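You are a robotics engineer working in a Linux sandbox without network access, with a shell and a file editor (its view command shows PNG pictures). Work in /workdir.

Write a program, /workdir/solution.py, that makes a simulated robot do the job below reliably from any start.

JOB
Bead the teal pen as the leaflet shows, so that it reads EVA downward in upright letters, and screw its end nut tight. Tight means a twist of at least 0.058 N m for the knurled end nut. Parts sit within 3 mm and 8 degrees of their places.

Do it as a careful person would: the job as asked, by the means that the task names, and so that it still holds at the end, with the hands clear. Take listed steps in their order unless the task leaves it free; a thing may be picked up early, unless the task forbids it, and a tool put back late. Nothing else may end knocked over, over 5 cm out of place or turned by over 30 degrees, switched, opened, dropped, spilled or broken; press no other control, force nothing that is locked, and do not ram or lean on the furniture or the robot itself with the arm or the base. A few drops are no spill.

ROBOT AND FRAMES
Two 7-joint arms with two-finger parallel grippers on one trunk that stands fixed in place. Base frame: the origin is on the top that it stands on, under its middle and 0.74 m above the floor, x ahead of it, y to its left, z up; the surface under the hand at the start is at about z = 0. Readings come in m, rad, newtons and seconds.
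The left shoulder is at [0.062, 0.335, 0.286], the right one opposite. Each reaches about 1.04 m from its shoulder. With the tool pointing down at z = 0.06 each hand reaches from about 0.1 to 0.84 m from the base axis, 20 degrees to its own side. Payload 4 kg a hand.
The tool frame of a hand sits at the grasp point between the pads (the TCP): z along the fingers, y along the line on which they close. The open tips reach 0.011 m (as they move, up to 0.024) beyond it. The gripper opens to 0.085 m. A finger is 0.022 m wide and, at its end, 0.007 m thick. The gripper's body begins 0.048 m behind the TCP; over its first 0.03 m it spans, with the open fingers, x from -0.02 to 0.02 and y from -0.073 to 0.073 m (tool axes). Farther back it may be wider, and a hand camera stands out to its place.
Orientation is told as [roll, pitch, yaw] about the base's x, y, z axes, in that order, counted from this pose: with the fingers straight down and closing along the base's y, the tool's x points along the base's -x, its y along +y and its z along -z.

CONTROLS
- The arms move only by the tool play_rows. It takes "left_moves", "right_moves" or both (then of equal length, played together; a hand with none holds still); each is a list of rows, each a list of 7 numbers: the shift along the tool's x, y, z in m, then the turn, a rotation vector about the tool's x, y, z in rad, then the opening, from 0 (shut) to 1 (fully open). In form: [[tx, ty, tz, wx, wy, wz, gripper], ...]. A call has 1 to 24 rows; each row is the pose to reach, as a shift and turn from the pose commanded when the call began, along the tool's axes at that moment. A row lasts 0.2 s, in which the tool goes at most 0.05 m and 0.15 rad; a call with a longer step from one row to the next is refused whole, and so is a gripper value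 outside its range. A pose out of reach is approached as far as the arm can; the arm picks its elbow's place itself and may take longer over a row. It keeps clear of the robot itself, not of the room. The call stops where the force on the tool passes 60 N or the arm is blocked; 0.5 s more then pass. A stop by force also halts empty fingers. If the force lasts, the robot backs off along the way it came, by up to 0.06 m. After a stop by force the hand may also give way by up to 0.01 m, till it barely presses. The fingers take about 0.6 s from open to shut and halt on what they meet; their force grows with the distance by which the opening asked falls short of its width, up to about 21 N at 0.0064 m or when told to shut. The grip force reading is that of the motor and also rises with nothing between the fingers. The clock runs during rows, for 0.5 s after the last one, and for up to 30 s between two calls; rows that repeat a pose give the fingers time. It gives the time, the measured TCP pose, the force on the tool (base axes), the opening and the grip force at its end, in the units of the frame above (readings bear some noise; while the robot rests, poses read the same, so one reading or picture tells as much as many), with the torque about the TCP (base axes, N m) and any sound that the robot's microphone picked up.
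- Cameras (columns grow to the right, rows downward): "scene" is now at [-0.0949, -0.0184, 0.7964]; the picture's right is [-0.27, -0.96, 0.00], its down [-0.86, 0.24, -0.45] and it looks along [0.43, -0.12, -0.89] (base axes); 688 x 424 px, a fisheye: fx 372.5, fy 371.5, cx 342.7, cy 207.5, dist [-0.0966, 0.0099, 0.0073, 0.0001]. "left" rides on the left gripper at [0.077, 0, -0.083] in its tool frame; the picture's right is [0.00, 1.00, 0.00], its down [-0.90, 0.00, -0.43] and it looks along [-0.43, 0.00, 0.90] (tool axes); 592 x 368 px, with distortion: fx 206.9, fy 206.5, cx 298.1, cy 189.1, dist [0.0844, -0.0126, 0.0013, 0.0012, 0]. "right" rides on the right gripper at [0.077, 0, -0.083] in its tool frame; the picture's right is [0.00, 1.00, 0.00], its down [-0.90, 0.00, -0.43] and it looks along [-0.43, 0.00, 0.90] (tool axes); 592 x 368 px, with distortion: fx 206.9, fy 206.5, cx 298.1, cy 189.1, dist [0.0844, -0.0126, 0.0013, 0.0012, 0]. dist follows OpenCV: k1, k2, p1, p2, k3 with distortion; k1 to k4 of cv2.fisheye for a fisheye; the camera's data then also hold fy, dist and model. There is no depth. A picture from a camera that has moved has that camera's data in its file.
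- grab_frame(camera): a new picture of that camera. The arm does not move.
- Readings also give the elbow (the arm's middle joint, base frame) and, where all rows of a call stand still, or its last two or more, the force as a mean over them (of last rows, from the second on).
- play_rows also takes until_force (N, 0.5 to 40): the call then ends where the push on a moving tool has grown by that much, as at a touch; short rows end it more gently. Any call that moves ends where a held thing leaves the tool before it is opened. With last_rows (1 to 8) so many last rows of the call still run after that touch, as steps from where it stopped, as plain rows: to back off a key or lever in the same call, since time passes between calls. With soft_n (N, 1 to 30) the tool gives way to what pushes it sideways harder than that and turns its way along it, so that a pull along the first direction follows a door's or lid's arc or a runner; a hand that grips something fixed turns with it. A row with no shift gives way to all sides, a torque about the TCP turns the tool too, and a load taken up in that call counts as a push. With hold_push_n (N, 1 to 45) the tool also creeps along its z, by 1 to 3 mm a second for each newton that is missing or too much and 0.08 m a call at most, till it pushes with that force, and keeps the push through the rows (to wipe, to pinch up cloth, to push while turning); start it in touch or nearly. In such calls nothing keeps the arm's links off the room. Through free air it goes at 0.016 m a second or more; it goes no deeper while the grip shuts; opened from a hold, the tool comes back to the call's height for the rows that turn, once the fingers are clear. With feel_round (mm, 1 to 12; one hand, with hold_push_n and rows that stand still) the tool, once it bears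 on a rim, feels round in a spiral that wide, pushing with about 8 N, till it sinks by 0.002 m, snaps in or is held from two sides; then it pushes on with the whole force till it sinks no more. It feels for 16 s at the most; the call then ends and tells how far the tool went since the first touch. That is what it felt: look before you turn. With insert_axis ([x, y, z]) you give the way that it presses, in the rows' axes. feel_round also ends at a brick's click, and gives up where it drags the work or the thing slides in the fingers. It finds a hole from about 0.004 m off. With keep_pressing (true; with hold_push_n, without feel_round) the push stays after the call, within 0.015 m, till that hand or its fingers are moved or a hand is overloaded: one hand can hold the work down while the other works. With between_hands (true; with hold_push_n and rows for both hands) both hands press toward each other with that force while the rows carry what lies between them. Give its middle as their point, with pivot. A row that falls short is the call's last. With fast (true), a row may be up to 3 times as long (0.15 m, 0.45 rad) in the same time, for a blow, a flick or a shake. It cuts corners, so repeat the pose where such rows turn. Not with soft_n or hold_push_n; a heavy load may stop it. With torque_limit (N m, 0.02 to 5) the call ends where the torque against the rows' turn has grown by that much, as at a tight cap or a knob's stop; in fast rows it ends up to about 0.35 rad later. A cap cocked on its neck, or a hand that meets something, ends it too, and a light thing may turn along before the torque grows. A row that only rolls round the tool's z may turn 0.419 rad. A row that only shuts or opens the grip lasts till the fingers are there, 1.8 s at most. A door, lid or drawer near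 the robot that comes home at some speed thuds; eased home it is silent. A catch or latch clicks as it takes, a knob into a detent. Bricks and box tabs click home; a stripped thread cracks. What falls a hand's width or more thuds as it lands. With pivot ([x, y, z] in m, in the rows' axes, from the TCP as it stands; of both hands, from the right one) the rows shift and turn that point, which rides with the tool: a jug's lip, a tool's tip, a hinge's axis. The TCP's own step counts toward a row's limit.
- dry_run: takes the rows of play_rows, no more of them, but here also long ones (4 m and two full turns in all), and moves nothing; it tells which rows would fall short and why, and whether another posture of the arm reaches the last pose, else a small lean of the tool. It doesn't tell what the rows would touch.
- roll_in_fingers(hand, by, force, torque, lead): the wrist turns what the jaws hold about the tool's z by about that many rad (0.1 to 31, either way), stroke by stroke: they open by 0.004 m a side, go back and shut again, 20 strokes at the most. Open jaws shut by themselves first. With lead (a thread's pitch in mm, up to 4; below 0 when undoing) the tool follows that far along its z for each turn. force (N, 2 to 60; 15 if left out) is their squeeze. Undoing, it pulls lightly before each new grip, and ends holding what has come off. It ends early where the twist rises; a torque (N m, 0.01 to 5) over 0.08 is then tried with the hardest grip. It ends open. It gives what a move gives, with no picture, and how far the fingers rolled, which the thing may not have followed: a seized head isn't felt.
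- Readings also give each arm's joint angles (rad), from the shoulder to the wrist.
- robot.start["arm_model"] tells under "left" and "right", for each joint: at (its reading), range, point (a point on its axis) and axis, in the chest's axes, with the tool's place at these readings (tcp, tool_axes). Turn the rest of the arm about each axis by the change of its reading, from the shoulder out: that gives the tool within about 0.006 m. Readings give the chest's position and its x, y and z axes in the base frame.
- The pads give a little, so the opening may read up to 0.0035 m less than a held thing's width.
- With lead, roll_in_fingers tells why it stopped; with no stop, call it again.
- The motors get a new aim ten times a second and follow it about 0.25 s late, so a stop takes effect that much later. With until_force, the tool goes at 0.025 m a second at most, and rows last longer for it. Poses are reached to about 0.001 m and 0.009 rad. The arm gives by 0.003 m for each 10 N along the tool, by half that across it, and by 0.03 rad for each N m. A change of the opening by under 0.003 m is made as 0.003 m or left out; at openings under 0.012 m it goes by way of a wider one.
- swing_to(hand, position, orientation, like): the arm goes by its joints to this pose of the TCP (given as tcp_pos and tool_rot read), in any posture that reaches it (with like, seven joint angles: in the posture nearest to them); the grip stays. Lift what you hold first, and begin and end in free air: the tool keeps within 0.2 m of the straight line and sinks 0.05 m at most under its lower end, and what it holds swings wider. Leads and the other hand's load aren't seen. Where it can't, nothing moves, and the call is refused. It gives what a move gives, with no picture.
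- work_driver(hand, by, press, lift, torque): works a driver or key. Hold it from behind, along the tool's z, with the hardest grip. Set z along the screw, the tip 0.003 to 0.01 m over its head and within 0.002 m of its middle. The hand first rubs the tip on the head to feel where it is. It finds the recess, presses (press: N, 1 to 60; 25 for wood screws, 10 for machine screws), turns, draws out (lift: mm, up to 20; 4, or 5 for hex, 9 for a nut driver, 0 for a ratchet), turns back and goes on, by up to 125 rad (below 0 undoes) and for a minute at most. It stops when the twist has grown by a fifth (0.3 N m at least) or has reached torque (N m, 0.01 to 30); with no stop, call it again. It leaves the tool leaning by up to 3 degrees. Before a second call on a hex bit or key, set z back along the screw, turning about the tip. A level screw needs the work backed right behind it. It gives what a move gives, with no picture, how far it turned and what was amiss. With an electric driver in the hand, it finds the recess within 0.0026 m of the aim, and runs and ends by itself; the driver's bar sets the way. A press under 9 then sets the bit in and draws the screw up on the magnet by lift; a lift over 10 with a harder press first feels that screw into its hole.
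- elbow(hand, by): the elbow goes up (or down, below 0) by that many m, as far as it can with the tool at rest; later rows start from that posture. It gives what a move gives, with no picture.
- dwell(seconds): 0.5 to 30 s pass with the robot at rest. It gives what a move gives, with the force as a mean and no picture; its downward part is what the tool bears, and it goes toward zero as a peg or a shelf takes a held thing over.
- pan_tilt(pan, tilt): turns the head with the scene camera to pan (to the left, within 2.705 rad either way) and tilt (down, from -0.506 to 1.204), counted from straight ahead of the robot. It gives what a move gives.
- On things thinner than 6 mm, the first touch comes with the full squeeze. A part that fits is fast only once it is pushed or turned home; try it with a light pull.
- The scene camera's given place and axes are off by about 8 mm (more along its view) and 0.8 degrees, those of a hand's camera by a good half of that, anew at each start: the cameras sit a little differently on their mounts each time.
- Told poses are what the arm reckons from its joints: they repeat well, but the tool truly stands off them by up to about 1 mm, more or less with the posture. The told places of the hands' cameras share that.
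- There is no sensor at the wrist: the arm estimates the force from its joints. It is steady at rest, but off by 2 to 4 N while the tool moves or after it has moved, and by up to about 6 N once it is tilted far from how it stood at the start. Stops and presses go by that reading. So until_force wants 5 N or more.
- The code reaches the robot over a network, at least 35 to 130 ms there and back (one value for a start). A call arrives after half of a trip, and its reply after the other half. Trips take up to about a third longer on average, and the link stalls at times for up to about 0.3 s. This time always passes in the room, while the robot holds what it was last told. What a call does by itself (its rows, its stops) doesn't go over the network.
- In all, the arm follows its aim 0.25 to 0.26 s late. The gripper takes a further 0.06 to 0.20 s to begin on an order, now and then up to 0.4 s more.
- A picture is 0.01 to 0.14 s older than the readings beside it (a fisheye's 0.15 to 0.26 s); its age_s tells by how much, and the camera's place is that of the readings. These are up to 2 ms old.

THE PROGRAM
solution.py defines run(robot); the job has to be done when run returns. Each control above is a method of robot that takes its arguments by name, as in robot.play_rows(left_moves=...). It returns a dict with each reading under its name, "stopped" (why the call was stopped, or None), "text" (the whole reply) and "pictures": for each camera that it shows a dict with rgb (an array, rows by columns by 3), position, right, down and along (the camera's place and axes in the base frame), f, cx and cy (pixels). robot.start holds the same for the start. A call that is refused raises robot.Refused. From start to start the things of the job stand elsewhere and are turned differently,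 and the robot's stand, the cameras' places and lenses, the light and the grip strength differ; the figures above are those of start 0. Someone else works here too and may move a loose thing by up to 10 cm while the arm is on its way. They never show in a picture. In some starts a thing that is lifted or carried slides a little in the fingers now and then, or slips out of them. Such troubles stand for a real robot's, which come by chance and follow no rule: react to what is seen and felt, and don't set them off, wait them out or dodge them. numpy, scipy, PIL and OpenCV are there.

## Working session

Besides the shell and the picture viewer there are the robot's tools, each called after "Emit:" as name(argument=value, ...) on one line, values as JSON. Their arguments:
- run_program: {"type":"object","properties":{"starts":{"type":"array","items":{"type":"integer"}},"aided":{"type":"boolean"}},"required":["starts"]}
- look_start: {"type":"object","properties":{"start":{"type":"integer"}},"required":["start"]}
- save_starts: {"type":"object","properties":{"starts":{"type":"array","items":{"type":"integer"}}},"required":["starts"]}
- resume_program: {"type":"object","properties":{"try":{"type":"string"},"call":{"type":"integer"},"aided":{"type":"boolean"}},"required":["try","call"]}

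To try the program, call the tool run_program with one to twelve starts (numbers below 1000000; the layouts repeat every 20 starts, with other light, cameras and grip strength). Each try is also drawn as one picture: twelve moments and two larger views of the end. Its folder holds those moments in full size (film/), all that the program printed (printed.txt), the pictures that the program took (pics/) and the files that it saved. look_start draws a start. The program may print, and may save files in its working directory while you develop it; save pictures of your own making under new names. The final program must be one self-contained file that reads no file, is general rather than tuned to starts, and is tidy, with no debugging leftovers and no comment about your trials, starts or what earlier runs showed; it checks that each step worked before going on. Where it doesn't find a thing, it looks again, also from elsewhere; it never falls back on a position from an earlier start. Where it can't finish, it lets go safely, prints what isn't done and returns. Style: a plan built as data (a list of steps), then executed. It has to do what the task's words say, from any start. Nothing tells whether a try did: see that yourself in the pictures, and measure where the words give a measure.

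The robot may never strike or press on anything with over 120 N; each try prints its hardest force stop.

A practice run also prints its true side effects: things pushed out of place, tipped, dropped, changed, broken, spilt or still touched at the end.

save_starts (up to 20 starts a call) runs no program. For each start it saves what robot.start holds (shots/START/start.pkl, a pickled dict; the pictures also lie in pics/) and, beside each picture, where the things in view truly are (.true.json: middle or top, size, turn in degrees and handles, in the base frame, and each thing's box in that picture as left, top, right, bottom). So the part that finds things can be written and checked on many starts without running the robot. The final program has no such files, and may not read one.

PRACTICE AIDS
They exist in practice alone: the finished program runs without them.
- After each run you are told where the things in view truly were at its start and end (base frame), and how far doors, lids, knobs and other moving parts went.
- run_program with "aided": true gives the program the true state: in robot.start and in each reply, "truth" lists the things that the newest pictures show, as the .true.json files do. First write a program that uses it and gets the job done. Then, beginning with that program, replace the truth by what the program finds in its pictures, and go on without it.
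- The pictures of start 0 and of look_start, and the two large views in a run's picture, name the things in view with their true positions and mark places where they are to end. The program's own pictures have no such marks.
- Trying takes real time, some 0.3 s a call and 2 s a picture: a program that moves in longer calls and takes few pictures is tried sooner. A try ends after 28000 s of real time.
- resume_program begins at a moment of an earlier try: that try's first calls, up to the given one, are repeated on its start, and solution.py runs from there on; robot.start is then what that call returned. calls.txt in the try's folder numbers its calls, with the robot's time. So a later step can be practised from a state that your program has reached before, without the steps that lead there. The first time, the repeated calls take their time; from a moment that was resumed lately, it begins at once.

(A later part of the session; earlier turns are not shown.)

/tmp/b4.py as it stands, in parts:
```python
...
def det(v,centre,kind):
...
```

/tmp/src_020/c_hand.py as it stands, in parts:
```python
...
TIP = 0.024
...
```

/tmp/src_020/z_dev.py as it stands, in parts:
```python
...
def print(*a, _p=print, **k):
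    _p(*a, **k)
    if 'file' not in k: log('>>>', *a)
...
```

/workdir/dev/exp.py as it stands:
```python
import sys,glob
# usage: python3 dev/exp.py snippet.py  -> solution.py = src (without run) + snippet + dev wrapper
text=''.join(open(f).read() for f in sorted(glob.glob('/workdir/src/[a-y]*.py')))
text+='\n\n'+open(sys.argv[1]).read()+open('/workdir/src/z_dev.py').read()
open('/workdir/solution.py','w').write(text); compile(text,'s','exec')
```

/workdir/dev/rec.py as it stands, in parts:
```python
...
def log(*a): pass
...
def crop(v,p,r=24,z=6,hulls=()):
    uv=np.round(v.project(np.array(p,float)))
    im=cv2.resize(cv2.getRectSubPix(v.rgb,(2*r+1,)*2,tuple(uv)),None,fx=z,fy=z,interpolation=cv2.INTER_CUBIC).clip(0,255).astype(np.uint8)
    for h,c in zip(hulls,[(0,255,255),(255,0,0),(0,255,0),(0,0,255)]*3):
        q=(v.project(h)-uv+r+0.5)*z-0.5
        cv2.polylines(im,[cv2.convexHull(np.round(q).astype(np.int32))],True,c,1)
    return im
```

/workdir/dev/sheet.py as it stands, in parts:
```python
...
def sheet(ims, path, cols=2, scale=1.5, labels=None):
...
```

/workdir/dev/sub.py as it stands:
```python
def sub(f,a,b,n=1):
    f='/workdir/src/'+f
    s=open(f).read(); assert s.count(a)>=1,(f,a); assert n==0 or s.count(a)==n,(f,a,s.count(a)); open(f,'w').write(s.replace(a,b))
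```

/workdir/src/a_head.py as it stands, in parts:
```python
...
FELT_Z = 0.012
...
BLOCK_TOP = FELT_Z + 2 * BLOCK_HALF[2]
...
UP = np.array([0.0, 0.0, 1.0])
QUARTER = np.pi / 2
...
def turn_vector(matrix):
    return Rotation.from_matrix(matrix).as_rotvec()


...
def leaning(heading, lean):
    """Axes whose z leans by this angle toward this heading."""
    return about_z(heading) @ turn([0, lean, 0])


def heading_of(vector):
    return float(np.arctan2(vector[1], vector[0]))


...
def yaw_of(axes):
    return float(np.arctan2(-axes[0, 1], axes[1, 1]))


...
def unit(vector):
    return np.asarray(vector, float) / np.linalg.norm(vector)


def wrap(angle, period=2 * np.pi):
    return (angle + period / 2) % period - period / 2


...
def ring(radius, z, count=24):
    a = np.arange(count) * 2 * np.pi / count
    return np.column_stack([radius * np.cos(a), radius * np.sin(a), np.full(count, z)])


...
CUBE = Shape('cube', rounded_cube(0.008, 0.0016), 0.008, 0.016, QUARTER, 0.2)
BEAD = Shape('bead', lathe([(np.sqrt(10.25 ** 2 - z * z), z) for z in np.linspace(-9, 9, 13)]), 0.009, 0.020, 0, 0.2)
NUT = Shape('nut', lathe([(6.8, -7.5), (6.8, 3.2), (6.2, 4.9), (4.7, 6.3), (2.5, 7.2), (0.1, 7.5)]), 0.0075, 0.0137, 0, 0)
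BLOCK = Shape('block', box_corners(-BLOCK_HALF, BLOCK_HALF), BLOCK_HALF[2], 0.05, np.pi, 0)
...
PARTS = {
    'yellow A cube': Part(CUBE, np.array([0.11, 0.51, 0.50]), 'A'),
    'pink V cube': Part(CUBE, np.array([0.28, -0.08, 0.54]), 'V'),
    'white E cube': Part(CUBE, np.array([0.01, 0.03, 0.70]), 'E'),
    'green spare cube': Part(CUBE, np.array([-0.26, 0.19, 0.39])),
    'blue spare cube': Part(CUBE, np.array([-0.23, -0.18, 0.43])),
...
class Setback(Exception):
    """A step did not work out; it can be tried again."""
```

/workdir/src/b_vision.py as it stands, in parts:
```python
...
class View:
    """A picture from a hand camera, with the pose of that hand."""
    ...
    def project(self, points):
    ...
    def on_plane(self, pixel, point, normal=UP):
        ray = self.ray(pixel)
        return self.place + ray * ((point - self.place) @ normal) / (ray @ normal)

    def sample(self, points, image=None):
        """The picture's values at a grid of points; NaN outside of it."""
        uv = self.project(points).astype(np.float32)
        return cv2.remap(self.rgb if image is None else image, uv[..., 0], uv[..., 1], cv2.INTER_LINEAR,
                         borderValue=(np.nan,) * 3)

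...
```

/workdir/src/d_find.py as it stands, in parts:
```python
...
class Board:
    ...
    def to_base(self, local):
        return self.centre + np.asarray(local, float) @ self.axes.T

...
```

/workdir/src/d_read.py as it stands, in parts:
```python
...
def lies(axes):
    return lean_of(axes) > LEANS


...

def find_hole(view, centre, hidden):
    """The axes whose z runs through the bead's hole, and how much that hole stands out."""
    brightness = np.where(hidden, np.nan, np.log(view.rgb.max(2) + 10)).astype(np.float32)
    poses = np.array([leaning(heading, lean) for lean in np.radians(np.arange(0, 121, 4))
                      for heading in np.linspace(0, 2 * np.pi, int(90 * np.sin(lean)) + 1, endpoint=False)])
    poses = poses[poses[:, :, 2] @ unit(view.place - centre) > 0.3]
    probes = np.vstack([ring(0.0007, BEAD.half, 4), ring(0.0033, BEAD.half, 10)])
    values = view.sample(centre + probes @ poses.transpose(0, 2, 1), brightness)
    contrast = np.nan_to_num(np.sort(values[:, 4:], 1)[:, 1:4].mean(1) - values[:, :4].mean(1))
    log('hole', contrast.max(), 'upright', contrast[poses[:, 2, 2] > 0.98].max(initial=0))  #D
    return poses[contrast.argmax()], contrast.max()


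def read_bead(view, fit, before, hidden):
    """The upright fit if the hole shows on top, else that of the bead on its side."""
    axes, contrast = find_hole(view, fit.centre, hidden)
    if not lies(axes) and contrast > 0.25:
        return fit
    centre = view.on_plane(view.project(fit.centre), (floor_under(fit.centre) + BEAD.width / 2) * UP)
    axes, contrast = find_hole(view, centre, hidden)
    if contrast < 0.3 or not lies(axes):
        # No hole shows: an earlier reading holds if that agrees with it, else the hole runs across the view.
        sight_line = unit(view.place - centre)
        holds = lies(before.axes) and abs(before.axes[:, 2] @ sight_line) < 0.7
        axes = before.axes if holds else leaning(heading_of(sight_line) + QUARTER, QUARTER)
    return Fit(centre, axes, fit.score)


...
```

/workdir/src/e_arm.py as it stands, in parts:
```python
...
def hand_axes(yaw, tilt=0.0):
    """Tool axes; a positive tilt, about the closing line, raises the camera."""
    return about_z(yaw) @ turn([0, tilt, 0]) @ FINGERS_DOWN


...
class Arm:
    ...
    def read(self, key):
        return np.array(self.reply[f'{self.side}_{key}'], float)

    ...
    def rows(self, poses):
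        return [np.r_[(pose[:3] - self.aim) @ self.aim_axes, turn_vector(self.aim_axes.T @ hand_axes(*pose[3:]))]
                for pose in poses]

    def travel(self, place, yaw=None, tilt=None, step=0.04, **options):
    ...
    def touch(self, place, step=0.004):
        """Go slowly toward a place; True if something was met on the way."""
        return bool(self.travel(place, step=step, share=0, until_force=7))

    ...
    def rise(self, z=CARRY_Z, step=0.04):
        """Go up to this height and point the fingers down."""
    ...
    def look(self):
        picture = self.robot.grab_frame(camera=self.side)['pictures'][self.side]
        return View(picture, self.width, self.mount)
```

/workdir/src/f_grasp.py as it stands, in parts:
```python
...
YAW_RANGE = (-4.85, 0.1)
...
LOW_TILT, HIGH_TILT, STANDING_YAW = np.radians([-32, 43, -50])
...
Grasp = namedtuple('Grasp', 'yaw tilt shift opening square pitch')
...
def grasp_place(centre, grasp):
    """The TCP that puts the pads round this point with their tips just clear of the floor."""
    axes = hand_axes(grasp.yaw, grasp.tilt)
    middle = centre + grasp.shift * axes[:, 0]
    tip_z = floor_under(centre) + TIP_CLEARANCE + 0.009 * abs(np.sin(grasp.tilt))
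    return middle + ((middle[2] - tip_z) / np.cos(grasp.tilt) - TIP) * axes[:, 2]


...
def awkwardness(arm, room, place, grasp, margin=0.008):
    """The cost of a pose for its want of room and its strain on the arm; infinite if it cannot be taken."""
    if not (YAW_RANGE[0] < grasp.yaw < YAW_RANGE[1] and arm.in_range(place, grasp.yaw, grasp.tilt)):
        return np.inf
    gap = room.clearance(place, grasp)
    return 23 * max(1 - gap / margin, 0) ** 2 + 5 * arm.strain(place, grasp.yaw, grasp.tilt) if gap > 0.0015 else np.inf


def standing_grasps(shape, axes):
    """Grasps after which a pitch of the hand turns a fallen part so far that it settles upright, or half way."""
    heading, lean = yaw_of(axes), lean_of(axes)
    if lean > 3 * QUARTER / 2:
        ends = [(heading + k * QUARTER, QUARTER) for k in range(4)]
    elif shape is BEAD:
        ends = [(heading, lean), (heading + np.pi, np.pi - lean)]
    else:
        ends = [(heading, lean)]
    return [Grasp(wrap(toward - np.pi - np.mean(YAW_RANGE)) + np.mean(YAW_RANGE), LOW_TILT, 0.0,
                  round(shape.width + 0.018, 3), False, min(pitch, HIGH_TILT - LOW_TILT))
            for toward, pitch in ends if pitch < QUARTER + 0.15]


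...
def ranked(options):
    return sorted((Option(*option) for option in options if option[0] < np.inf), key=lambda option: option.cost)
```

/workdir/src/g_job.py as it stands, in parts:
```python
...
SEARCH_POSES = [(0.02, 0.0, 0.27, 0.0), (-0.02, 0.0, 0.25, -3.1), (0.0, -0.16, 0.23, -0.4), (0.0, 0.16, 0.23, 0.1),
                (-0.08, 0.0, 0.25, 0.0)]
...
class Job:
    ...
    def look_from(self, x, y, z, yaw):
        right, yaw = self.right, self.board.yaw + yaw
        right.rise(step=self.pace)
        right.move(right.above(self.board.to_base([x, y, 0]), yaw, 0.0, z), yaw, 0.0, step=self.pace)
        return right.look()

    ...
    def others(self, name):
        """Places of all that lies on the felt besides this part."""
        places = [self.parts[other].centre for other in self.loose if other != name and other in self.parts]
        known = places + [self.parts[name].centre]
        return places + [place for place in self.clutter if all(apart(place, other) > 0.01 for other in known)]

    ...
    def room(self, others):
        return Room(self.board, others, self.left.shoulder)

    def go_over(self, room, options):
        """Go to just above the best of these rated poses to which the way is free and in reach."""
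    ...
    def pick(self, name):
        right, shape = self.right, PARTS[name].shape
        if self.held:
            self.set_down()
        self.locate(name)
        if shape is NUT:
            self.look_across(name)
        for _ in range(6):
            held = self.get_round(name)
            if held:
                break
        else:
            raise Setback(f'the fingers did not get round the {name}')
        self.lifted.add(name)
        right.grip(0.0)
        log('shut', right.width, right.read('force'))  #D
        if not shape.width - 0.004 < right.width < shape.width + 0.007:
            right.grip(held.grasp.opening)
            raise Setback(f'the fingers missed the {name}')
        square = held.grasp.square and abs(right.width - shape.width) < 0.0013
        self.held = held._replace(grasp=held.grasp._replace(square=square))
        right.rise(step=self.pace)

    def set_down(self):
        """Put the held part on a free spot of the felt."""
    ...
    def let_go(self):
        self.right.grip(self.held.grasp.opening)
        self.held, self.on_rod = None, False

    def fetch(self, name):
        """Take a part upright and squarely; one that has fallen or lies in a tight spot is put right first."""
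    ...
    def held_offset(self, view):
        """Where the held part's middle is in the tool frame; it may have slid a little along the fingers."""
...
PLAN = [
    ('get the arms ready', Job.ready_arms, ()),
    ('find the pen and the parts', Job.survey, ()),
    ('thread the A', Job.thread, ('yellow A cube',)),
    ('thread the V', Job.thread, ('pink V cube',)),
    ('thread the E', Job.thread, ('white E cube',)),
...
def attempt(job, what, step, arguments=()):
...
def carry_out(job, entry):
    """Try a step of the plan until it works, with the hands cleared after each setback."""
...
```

```bash
cd /workdir && cat > /tmp/b6.py <<'E'
exec(open('/tmp/b4.py').read().split('kinds=')[0])
K=(0.0013,6,0.0033,0,3)
items=[]
for k,((run,i,d,p,yaw,tilt),(c,axis,score)) in enumerate(zip(data,fits)):
    if not 20<tilt<160: continue
    v=View.__new__(View); v.__dict__=dict(d); v.rgb=v.rgb.astype(np.float32)
    c=v.on_plane(v.project(c),(FELT_Z+0.01)*UP)
    a,con=det(v,c,K); a0,con0=det(v,c,0)
    ax=leaning(heading_of(a),np.arccos(a[2]))
    items.append((con,f'{k} {con:.2f} {con0:.2f}',crop(v,c,20,3,[c+ring(0.0033,0.009)@ax.T])))
items.sort(key=lambda x:-x[0])
print(len(items),[round(items[j][0],2) for j in range(0,len(items),12)])
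items=items[12:120]
sheet([x[2] for x in items],'/tmp/s.png',12,1,[x[1] for x in items])
E
python3 /tmp/b6.py
```

```text
182 [np.float32(1.2), np.float32(0.66), np.float32(0.43), np.float32(0.34), np.float32(0.29), np.float32(0.22), np.float32(0.18), np.float32(0.13), np.float32(0.1), np.float32(0.08), np.float32(0.06), np.float32(0.04), np.float32(0.03), np.float32(0.01), np.float32(0.0), np.float32(-0.04)]
```

View /tmp/s.png

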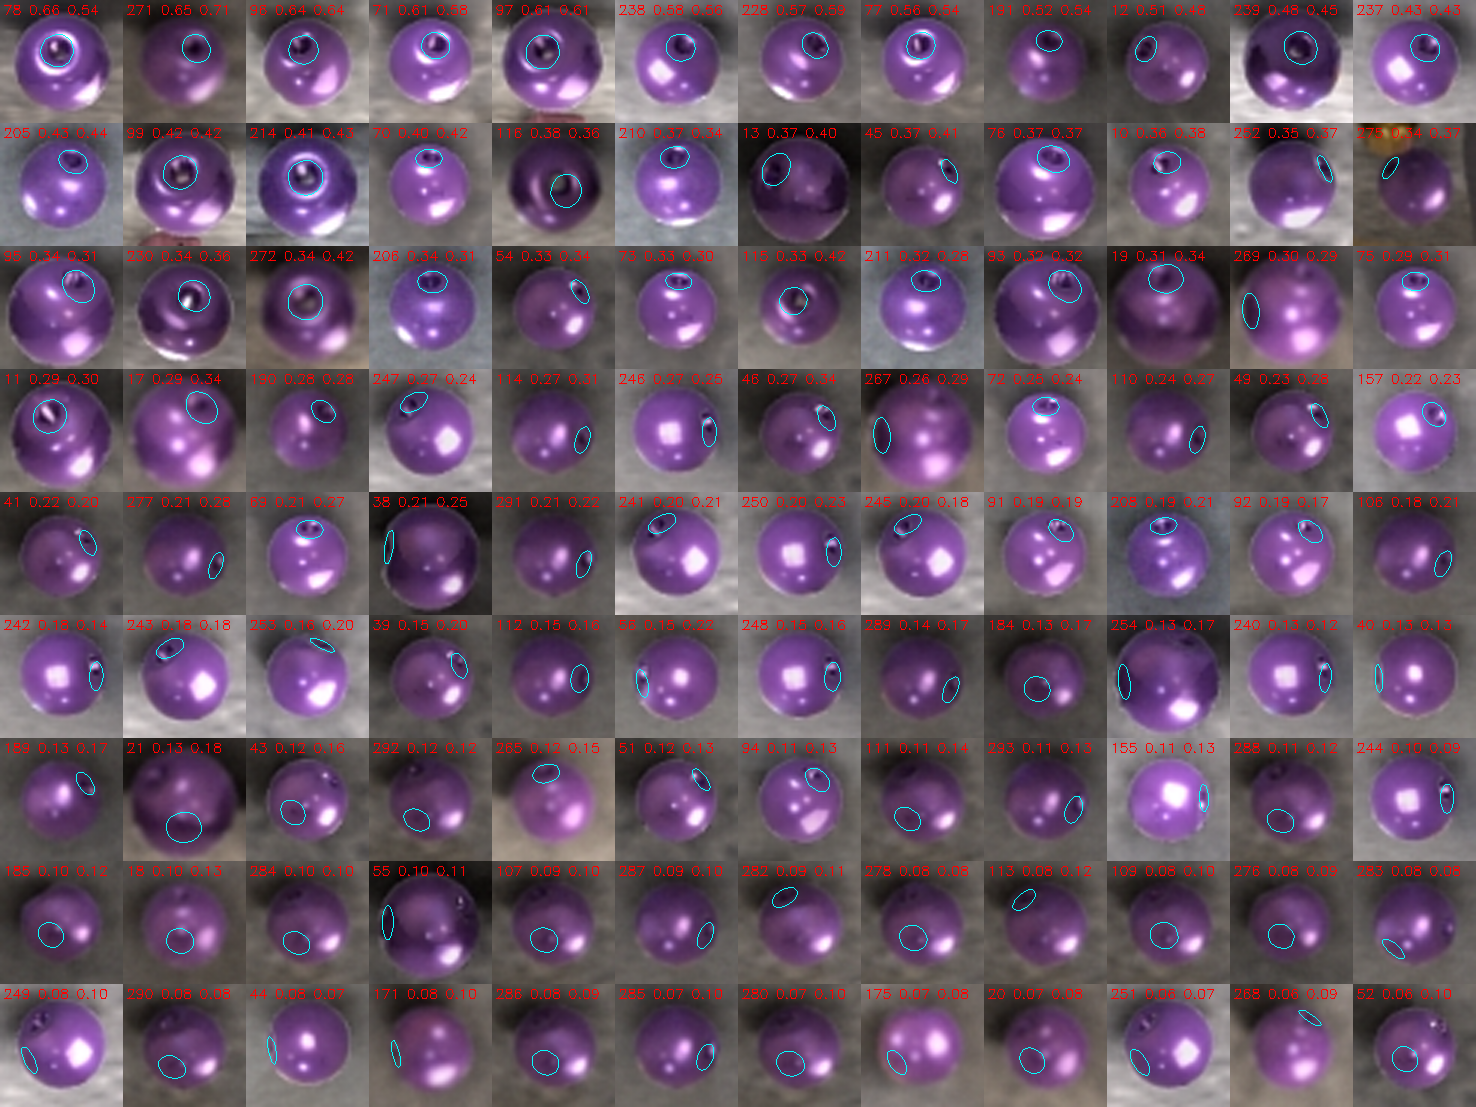

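```bash
cd /workdir && cat > /tmp/ed.py <<'E'
exec(open('/workdir/dev/sub.py').read())
sub('d_read.py','''def find_hole(view, centre, hidden):
    """The axes whose z runs through the bead's hole, and how much that hole stands out."""''','''def find_hole(view, centre, expected, hidden):
    """The axes whose z runs through the bead's hole, and how much its darker half stands out."""''')
sub('d_read.py','''    poses = poses[poses[:, :, 2] @ unit(view.place - centre) > 0.3]
    probes = np.vstack([ring(0.0007, BEAD.half, 4), ring(0.0033, BEAD.half, 10)])
    values = view.sample(centre + probes @ poses.transpose(0, 2, 1), brightness)
    contrast = np.nan_to_num(np.sort(values[:, 4:], 1)[:, 1:4].mean(1) - values[:, :4].mean(1))
    log('hole', contrast.max(), 'upright', contrast[poses[:, 2, 2] > 0.98].max(initial=0))  #D
    return poses[contrast.argmax()], contrast.max()
''','''    poses = poses[poses[:, :, 2] @ unit(view.place - centre) > 0.35]
    probes = np.vstack([ring(0.0005, BEAD.half, 4), ring(0.0013, BEAD.half, 8), ring(0.0033, BEAD.half, 12)])
    inside, around = np.hsplit(view.sample(centre + probes @ poses.transpose(0, 2, 1), brightness), 2)
    contrast = np.sort(around, 1)[:, :3].mean(1) - np.sort(inside, 1)[:, :6].mean(1)
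    contrast[np.isnan(inside + around).any(1)] = 0
    best = np.argmax(contrast * (1 + 0.7 * (np.abs(poses[:, :, 2] @ expected) > 0.94)))
    log('hole', contrast[best], 'upright', contrast[poses[:, 2, 2] > 0.98].max(initial=0))  #D
    return poses[best], contrast[best]
''')
sub('d_read.py','''    axes, contrast = find_hole(view, fit.centre, hidden)
    if not lies(axes) and contrast > 0.25:''','''    expected = before.axes[:, 2]
    axes, contrast = find_hole(view, fit.centre, expected, hidden)
    if not lies(axes) and contrast > 0.2:''')
sub('d_read.py','''    axes, contrast = find_hole(view, centre, hidden)
    if contrast < 0.3 or not lies(axes):
        # No hole shows: an earlier reading holds if that agrees with it, else the hole runs across the view.
        sight_line = unit(view.place - centre)
        holds = lies(before.axes) and abs(before.axes[:, 2] @ sight_line) < 0.7
        axes = before.axes if holds else leaning(heading_of(sight_line) + QUARTER, QUARTER)''','''    axes, contrast = find_hole(view, centre, expected, hidden)
    if contrast < 0.16 or not lies(axes):
        # No hole shows: an earlier reading holds if that agrees with it, else the hole is sought farther round.
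        sight_line = unit(view.place - centre)
        holds = lies(before.axes) and abs(expected @ sight_line) < 0.7
        axes = before.axes if holds else leaning(heading_of(sight_line) + 1.15, QUARTER)''')
sub('e_arm.py','''        return [np.r_[(pose[:3] - self.aim) @ self.aim_axes, turn_vector(self.aim_axes.T @ hand_axes(*pose[3:]))]
                for pose in poses]
''','''        """Rows through these poses; a turn that passes half a circle keeps its sense."""
        turns = [np.zeros(3)]
        for pose in poses:
            short = turn_vector(self.aim_axes.T @ hand_axes(*pose[3:]))
            turns.append(short if np.linalg.norm(short - turns[-1]) < np.pi else short - 2 * np.pi * unit(short))
        return np.hstack([(poses[:, :3] - self.aim) @ self.aim_axes, turns[1:]])
''')
sub('f_grasp.py','''    return [Grasp(wrap(toward - np.pi - np.mean(YAW_RANGE)) + np.mean(YAW_RANGE), LOW_TILT, 0.0,
''','''    # A lying nut is so low that only the pads' lower corners get round it.
    shift = -0.004 if shape is NUT else 0.0
    return [Grasp(wrap(toward - np.pi - np.mean(YAW_RANGE)) + np.mean(YAW_RANGE), LOW_TILT, shift,
''')
sub('g_job.py','''        else:
            raise Setback(f'the fingers did not get round the {name}')
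''','''        else:
            del self.parts[name]
            raise Setback(f'the fingers did not get round the {name}')
''')
E
python3 /tmp/ed.py && cat > /tmp/t.py <<'E'
exec(open('/workdir/dev/rec.py').read())
g=Grasp(0,LOW_TILT,-0.004,0.032,False,0)
c=np.array([0,0,FELT_Z+0.0068]); p=grasp_place(c,g); ax=hand_axes(0,LOW_TILT)
print('offset',(c-p)@ax*1e3, 'corners',[(p+ax@[x,0,TIP]-[0,0,FELT_Z])*1e3 for x in (-0.011,0.011)])
E
python3 /tmp/t.py
```

```text
offset [ 4.    0.   22.05] corners [array([13.75,  0.  , 13.1 ]), array([-4.91,  0.  ,  1.44])]
```

```bash
cd /workdir && cat > /tmp/lay3.py <<'E'
def lay_down(job,name):
    r=job.right; shape=PARTS[name].shape
    global rate_grasps
    keep=rate_grasps
    def fake(arm,room,shape,fit):
        h=yaw_of(fit.axes) if shape is CUBE else 0.3
        gs=[g for k in np.arange(0,4,1 if shape is CUBE else 0.25) for g in standing_grasps(shape if shape is NUT else CUBE,leaning(h+k*QUARTER,QUARTER))]
        gs=[g._replace(opening=round(shape.width+0.018,3)) for g in gs]
        return ranked((awkwardness(arm,room,grasp_place(fit.centre,g),g)+abs(g.yaw-STANDING_YAW),grasp_place(fit.centre,g),g) for g in gs)
    rate_grasps=fake
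    try:
        job.pick(name)
    finally: rate_grasps=keep
    job.set_down()
    job.parts[name]=job.parts[name]._replace(axes=np.eye(3))
    log('LAID',name)
def on_block(job,name):
    r=job.right; shape=PARTS[name].shape
    job.fetch(name); room=job.room(job.others(name)); held=job.held
    rng=np.random.default_rng(int(abs(job.parts[name].centre[0])*1e6))
    spot=job.board.to_base([0.016*rng.choice([-1,1]),0.02*rng.choice([-1,1]),BLOCK_TOP+shape.half+0.002])
    opts=[]
    for yaw,tilt,up in product(np.arange(-4.5,0.1,0.15),(0,0.2,-0.2,0.35),(0,0.02,0.04,0.06)):
        g=held.grasp._replace(yaw=yaw,tilt=tilt,opening=round(shape.width+0.008,3)); place=spot+up*UP-hand_axes(yaw,tilt)@held.offset
        opts.append((awkwardness(r,room,place,g,0.004)+abs(tilt)*3+up*100,place,g))
    place,g=job.go_over(room,ranked(opts)); r.touch(place); job.held=held._replace(grasp=g); job.let_go(); r.rise()
    log('ON BLOCK',place,np.array(g))
def run(robot):
    job=Job(robot)
    for e in PLAN[:2]: carry_out(job,e)
    for name in ['purple bead','end nut']:
        for _ in range(3):
            if attempt(job,'lay',lay_down,(name,)): break
            attempt(job,'clear',Job.clear_hands)
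    for _ in range(2):
        if attempt(job,'block',on_block,('pink V cube',)): break
        attempt(job,'clear',Job.clear_hands)
    job.lifted=set()
    for name in ['pink V cube','end nut','purple bead']:
        log('STAND',name)
        for _ in range(3):
            ok=attempt(job,'fetch',Job.fetch,(name,))
            if ok: job.held_offset(job.right.look())
            attempt(job,'clear',Job.clear_hands)
            if ok: break
    job.look_from(*SEARCH_POSES[0])
E
python3 dev/exp.py /tmp/lay3.py
```

```text
(no output)
```

Emit:
run_program(starts=[53,61,64,72,77,66], aided=true)

```text
start 53: the program ran to its end; ended at 608 s after 376 calls; force stops 0; side effects: none; picture: runs/025_start53/film.png
truly, at the start (base frame, m): yellow letter cube middle [0.445, -0.176, 0.02], turned 149.0 degrees; pink letter cube middle [0.345, -0.115, 0.02], turned 26.0 degrees; white letter cube middle [0.345, -0.004, 0.02], turned 98.0 degrees; purple focal bead middle [0.295, 0.079, 0.021], turned 139.0 degrees; knurled end nut middle [0.281, 0.132, 0.02], turned -70.0 degrees; teal pen middle [0.365, -0.07, 0.094], turned -90.0 degrees; green letter cube middle [0.405, 0.06, 0.02], turned -82.0 degrees; blue letter cube middle [0.415, -0.28, 0.02], turned -104.0 degrees; leaflet middle [0.628, -0.122, 0.133], turned -91.0 degrees; grey project board middle [0.365, -0.07, 0.027], turned -90.0 degrees
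truly, at the end (base frame, m): yellow letter cube middle [0.445, -0.176, 0.02], turned 149.0 degrees; pink letter cube middle [0.304, 0.172, 0.02], turned -120.0 degrees; white letter cube middle [0.345, -0.004, 0.02], turned 98.0 degrees; purple focal bead middle [0.112, -0.074, 0.01], turned 43.0 degrees; knurled end nut middle [0.333, 0.081, 0.02], turned -12.0 degrees; teal pen middle [0.365, -0.07, 0.094], turned -90.0 degrees; grey project board middle [0.365, -0.07, 0.027], turned -90.0 degrees; green letter cube middle [0.405, 0.06, 0.02], turned -82.0 degrees; leaflet middle [0.628, -0.122, 0.133], turned -91.0 degrees; blue letter cube middle [0.415, -0.28, 0.02], turned -104.0 degrees
lay: the right arm was stopped: the held thing left the tool
lay: the right arm was stopped: the held thing left the tool
lay: the purple bead was not found
clear: the right arm was stopped: the held thing left the tool
fetch: the right arm was stopped: the held thing left the tool
fetch: the purple bead was not found
fetch: the purple bead was not found
fetch: the purple bead was not found

start 61: the program ran to its end; ended at 414 s after 256 calls; force stops 0; side effects: none; picture: runs/025_start61/film.png
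truly, at the start (base frame, m): yellow letter cube middle [0.387, 0.105, 0.02], turned -149.0 degrees; pink letter cube middle [0.359, -0.136, 0.02], turned 61.0 degrees; white letter cube middle [0.285, -0.014, 0.02], turned -94.0 degrees; purple focal bead middle [0.256, 0.11, 0.021], turned 69.0 degrees; knurled end nut middle [0.213, 0.042, 0.02], turned -91.0 degrees; teal pen middle [0.315, -0.07, 0.094], turned -90.0 degrees; leaflet middle [0.583, -0.06, 0.133], turned -92.0 degrees; blue letter cube middle [0.365, -0.28, 0.02], turned -104.0 degrees; grey project board middle [0.315, -0.07, 0.027], turned -90.0 degrees; green letter cube middle [0.355, 0.06, 0.02], turned -82.0 degrees
truly, at the end (base frame, m): yellow letter cube middle [0.387, 0.105, 0.02], turned -149.0 degrees; pink letter cube middle [0.255, 0.17, 0.02], turned 134.0 degrees; white letter cube middle [0.285, -0.014, 0.02], turned -94.0 degrees; purple focal bead middle [0.316, 0.11, 0.021], turned -6.0 degrees; knurled end nut middle [0.255, 0.079, 0.02], turned -171.0 degrees; teal pen middle [0.315, -0.07, 0.094], turned -90.0 degrees; grey project board middle [0.315, -0.07, 0.027], turned -90.0 degrees; green letter cube middle [0.355, 0.06, 0.02], turned -82.0 degrees; leaflet middle [0.583, -0.06, 0.133], turned -92.0 degrees; blue letter cube middle [0.365, -0.28, 0.02], turned -104.0 degrees

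start 64: the program ran to its end; ended at 394 s after 242 calls; force stops 0; side effects: none; picture: runs/025_start64/film.png
truly, at the start (base frame, m): yellow letter cube middle [0.434, -0.161, 0.02], turned 138.0 degrees; pink letter cube middle [0.457, -0.082, 0.02], turned -81.0 degrees; white letter cube middle [0.368, -0.103, 0.02], turned -148.0 degrees; purple focal bead middle [0.267, 0.188, 0.021], turned -121.0 degrees; knurled end nut middle [0.263, 0.064, 0.02], turned 73.0 degrees; blue letter cube middle [0.415, -0.23, 0.02], turned -104.0 degrees; green letter cube middle [0.405, 0.11, 0.02], turned -82.0 degrees; teal pen middle [0.365, -0.02, 0.094], turned -90.0 degrees; leaflet middle [0.623, -0.02, 0.133], turned -90.0 degrees; grey project board middle [0.365, -0.02, 0.027], turned -90.0 degrees
truly, at the end (base frame, m): 
lay: the right arm was stopped: the held thing left the tool
lay: the end nut is no longer where it was seen
lay: the right arm was stopped: the held thing left the tool

start 72: the program ran to its end; ended at 463 s after 337 calls; force stops 0; side effects: none; picture: runs/025_start72/film.png
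truly, at the start (base frame, m): yellow letter cube middle [0.429, 0.058, 0.02], turned 84.0 degrees; pink letter cube middle [0.396, 0.128, 0.02], turned 68.0 degrees; white letter cube middle [0.364, 0.086, 0.02], turned -13.0 degrees; purple focal bead middle [0.266, 0.107, 0.021], turned 84.0 degrees; knurled end nut middle [0.293, -0.253, 0.02], turned 86.0 degrees; teal pen middle [0.365, 0.03, 0.094], turned -90.0 degrees; green letter cube middle [0.405, 0.16, 0.02], turned -82.0 degrees; leaflet middle [0.629, 0.049, 0.133], turned -92.0 degrees; blue letter cube middle [0.415, -0.18, 0.02], turned -104.0 degrees; grey project board middle [0.365, 0.03, 0.027], turned -90.0 degrees
truly, at the end (base frame, m): yellow letter cube middle [0.429, 0.058, 0.02], turned 84.0 degrees; pink letter cube middle [0.364, 0.149, 0.02], turned 75.0 degrees; white letter cube middle [0.364, 0.086, 0.02], turned -13.0 degrees; purple focal bead middle [0.308, 0.18, 0.022], turned 34.0 degrees; knurled end nut middle [0.426, -0.09, 0.02], turned 17.0 degrees; teal pen middle [0.365, 0.03, 0.094], turned -90.0 degrees; grey project board middle [0.365, 0.03, 0.027], turned -90.0 degrees; green letter cube middle [0.405, 0.16, 0.02], turned -82.0 degrees; leaflet middle [0.629, 0.049, 0.133], turned -92.0 degrees; blue letter cube middle [0.415, -0.18, 0.02], turned -104.0 degrees
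lay: the end nut is no longer where it was seen
fetch: the fingers did not get round the purple bead
fetch: the fingers did not get round the purple bead
fetch: the fingers did not get round the purple bead

start 77: the program ran to its end; ended at 392 s after 254 calls; force stops 0; side effects: none; picture: runs/025_start77/film.png
truly, at the start (base frame, m): yellow letter cube middle [0.473, 0.041, 0.02], turned 27.0 degrees; pink letter cube middle [0.36, 0.295, 0.02], turned -151.0 degrees; white letter cube middle [0.465, 0.118, 0.02], turned -93.0 degrees; purple focal bead middle [0.314, 0.121, 0.021], turned -117.0 degrees; knurled end nut middle [0.265, -0.081, 0.02], turned 124.0 degrees; teal pen middle [0.365, 0.08, 0.094], turned -90.0 degrees; leaflet middle [0.623, 0.08, 0.133], turned -90.0 degrees; blue letter cube middle [0.415, -0.13, 0.02], turned -104.0 degrees; green letter cube middle [0.405, 0.21, 0.02], turned -82.0 degrees; grey project board middle [0.365, 0.08, 0.027], turned -90.0 degrees
truly, at the end (base frame, m): yellow letter cube middle [0.473, 0.041, 0.02], turned 27.0 degrees; pink letter cube middle [0.396, -0.071, 0.02], turned 164.0 degrees; white letter cube middle [0.465, 0.118, 0.02], turned -93.0 degrees; purple focal bead middle [0.307, -0.04, 0.021], turned 63.0 degrees; knurled end nut middle [0.337, -0.161, 0.02], turned 135.0 degrees; teal pen middle [0.365, 0.08, 0.094], turned -90.0 degrees; grey project board middle [0.365, 0.08, 0.027], turned -90.0 degrees; green letter cube middle [0.405, 0.21, 0.02], turned -82.0 degrees; leaflet middle [0.623, 0.08, 0.133], turned -90.0 degrees; blue letter cube middle [0.415, -0.13, 0.02], turned -104.0 degrees
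lay: the purple bead is no longer where it was seen

start 66: the program ran to its end; ended at 482 s after 352 calls; force stops 0; side effects: none; picture: runs/025_start66/film.png
truly, at the start (base frame, m): yellow letter cube middle [0.391, -0.2, 0.02], turned 180.0 degrees; pink letter cube middle [0.382, 0.111, 0.02], turned 98.0 degrees; white letter cube middle [0.334, -0.113, 0.02], turned -5.0 degrees; purple focal bead middle [0.24, -0.143, 0.021], turned 156.0 degrees; knurled end nut middle [0.208, 0.082, 0.02], turned -25.0 degrees; blue letter cube middle [0.365, -0.28, 0.02], turned -104.0 degrees; teal pen middle [0.315, -0.07, 0.094], turned -90.0 degrees; green letter cube middle [0.355, 0.06, 0.02], turned -82.0 degrees; leaflet middle [0.573, -0.07, 0.133], turned -90.0 degrees; grey project board middle [0.315, -0.07, 0.027], turned -90.0 degrees
truly, at the end (base frame, m): yellow letter cube middle [0.391, -0.2, 0.02], turned 180.0 degrees; pink letter cube middle [0.345, 0.141, 0.02], turned 45.0 degrees; white letter cube middle [0.334, -0.113, 0.02], turned -5.0 degrees; purple focal bead middle [0.286, 0.11, 0.021], turned 141.0 degrees; knurled end nut middle [0.254, 0.171, 0.02], turned 153.0 degrees; teal pen middle [0.315, -0.07, 0.094], turned -90.0 degrees; grey project board middle [0.315, -0.07, 0.027], turned -90.0 degrees; green letter cube middle [0.355, 0.06, 0.02], turned -82.0 degrees; leaflet middle [0.573, -0.07, 0.133], turned -90.0 degrees; blue letter cube middle [0.365, -0.28, 0.02], turned -104.0 degrees
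lay: the fingers did not get round the purple bead
lay: the fingers did not get round the purple bead
lay: the fingers did not get round the purple bead
```

```bash
cd /workdir; for s in 53; do echo == $s; grep -v -e ' letter ' -e ' at \[' runs/025_start$s/log.txt | cut -c1-150 | sed -n 1,45p; done; for s in 53 61 64 72 77 66; do echo == $s; grep -A9 -e 'ON BLOCK' runs/025_start$s/log.txt | grep -v -e letter -e ' block [0-9]\.' | cut -c1-190; done
```

```text
== 53
c15 p4 t40 mount [-2.44 1.75 -1.49 1.02 -4.36 -4.71] scatter 0.1088 [('ye', 5), ('pi', 5), ('wh', 4), ('gr', 4), ('bl', 5), ('pu', 4), ('en', 4)]
c15 p4 t40 stock ye0 pi0 wh0 gr0 bl0 pu0 en0 7
c17 p5 t50 block 1.957 [-0.1454 0.2643]
c17 p5 t50 stock ye0 pi0 wh0 gr0 bl0 pu1 en1 7
c21 p5 t56 grasp purple bead [-0.49 -0.56 0.00 0.04 0.00 1.31] [0.294 0.0795 0.021]
c22 p6 t56 hole 0.4155 upright 0.4155
c22 p6 t56 close 2.369 misfit 0.2789 moved [0.1571 0.1825] [-0 0]
c25 p7 t59 hole 0.2184 upright 0.2184
c25 p7 t59 close 2.342 misfit 0.3096 moved [1.38 -0.51] [-0 0]
c27 p8 t60 hole 0.4376 upright 0.4376
c27 p8 t60 close 2.358 misfit 0.4682 moved [-0.81 0.54] [-0 0]
c30 p9 t63 hole 0.4472 upright 0.4472
c30 p9 t63 close 2.453 misfit 0.3652 moved [1.62 -0.83] [-0 0]
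c32 p10 t64 hole 0.4382 upright 0.4382
c32 p10 t64 close 2.348 misfit 0.3476 moved [-1.67 0.88] [-0 0]
c35 p11 t67 hole 0.3227 upright 0.3227
c35 p11 t67 close 2.369 misfit 0.3353 moved [0.5332 -0.2761] [-0 0]
c36 p11 t69 shut 0.0197 [1.10 -0.50 2.10]
c37 p11 t71    ! ['heard: thud', 'stopped in row 9 (right hand): the held thing left the tool; the commanded pose is now the measured one']
c37 p11 t71 >>> lay: the right arm was stopped: the held thing left the tool
c42 p12 t77 block 1.916 [-0.1619 -0.1909]
c42 p12 t77 stock ye0 pi1 wh0 gr0 bl0 pu1 en1 7
c46 p12 t84 grasp purple bead [-1.66 -0.56 0.00 0.04 0.00 1.31] [0.2729 0.0874 0.021]
c47 p13 t84 hole 0.0004239 upright 0
c47 p13 t84 hole 0.0186 upright 0
c47 p13 t84 close 1.974 misfit 0.2334 moved [0.5207 -0.3433] [152.29 90.00]
c53 p13 t91 grasp purple bead [-1.66 -0.56 0.00 0.04 0.00 1.31] [0.2734 0.0871 0.022]
c54 p14 t91 hole 0.01531 upright 0
c54 p14 t91 hole 0.01284 upright 0
c54 p14 t91 close 1.948 misfit 0.1178 moved [-0.0896 0.3865] [152.29 90.00]
c57 p15 t94 hole 0.2676 upright 0
c57 p15 t94 hole 0.2888 upright 0
c57 p15 t94 close 2.097 misfit 8.15 moved [0.28 -1.28] [25.71 68.00]
c63 p15 t102 grasp purple bead [-1.66 -0.56 0.00 0.04 0.00 1.31] [0.2736 0.0862 0.022]
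c64 p16 t102 hole 0.04745 upright 0
c64 p16 t102 hole 0.04498 upright 0
c64 p16 t102 close 1.975 misfit 0.07914 moved [-0.31 0.90] [25.71 68.00]
c67 p17 t104 hole 0.2572 upright 0
c67 p17 t104 hole 0.2607 upright 0
c67 p17 t104 close 2.155 misfit 8.187 moved [0.13 -1.07] [23.08 60.00]
c68 p17 t106 shut 0.018 [1.00 -1.00 2.20]
c69 p17 t109    ! ['heard: thud', 'stopped in row 11 (right hand): the held thing left the tool; the commanded pose is now the measured one']
c69 p17 t109 >>> lay: the right arm was stopped: the held thing left the tool
c73 p18 t116 block 1.928 [0.3235 -0.0487]
c73 p18 t116 stock ye0 pi1 wh0 gr1 bl0 en1 6
== 53
c156 p35 t248 ON BLOCK [0.3832 -0.0931 0.1016] [-4.05 -0.20 0.00 0.02 1.00 0.00]
c156 p35 t248 STAND pink V cube
c159 p36 t256 stock ye0 wh0 gr0 bl0 en1 5
c162 p37 t262 stock ye0 wh0 gr0 bl0 en1 5
c164 p38 t268 stock ye0 wh1 gr0 bl1 4
c166 p39 t271 stock ye0 wh0 gr1 bl0 en2 5
== 61
c79 p13 t146 ON BLOCK [0.3341 -0.0469 0.1018] [-2.25 -0.20 0.00 0.02 1.00 0.00]
c79 p13 t146 STAND pink V cube
c81 p14 t150 stock ye0 wh0 gr1 bl0 pu1 en0 6
c84 p15 t157 stock ye0 wh0 gr1 bl0 pu0 en0 6
c86 p16 t162 stock ye0 wh0 gr0 bl0 4
c88 p17 t166 stock ye0 wh1 gr1 bl0 pu1 en1 6
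== 64
c137 p23 t225 ON BLOCK [0.3467 0.0031 0.0821] [-4.05 0.20 0.00 0.02 1.00 0.00]
c137 p23 t225 STAND pink V cube
c140 p24 t233 stock ye0 wh0 gr0 bl0 pu0 en0 6
c143 p25 t239 stock ye0 wh0 gr0 bl0 pu0 en2 6
c145 p26 t245 stock ye0 wh0 gr0 bl0 4
c147 p27 t249 stock wh0 gr0 bl0 pu0 en0 5
== 72
c101 p18 t168 ON BLOCK [0.3793 0.0483 0.1417] [-2.25 0.00 0.00 0.02 1.00 0.00]
c101 p18 t168 STAND pink V cube
c103 p19 t172 stock ye1 wh1 gr0 bl0 pu0 en1 6
c106 p20 t179 stock ye0 wh1 gr0 bl0 pu0 en0 6
c108 p21 t184 stock ye1 gr0 bl0 en1 4
c110 p22 t188 stock ye1 wh1 gr0 bl0 pu0 en2 6
== 77
c87 p15 t144 ON BLOCK [0.3838 0.0556 0.0817] [-0.90 0.20 0.00 0.02 1.00 0.00]
c87 p15 t144 STAND pink V cube
c89 p16 t146 stock ye0 wh0 gr0 bl0 pu0 en0 6
c92 p17 t153 stock ye2 wh1 gr0 bl0 pu0 en1 6
c94 p18 t158 stock ye0 wh0 gr0 bl0 pu0 en1 6
c96 p19 t162 stock ye1 wh0 gr0 bl0 pu0 en6 6
== 66
c219 p42 t284 ON BLOCK [0.3313 -0.0493 0.1425] [-2.40 0.00 0.00 0.02 1.00 0.00]
c219 p42 t284 STAND pink V cube
c221 p43 t288 stock ye1 wh1 gr0 bl0 pu0 en1 6
c224 p44 t294 stock ye0 wh0 gr0 bl0 pu0 en0 6
c226 p45 t300 stock ye1 wh0 gr0 bl0 pu0 5
c228 p46 t304 stock ye1 gr0 bl1 pu1 en2 5
```

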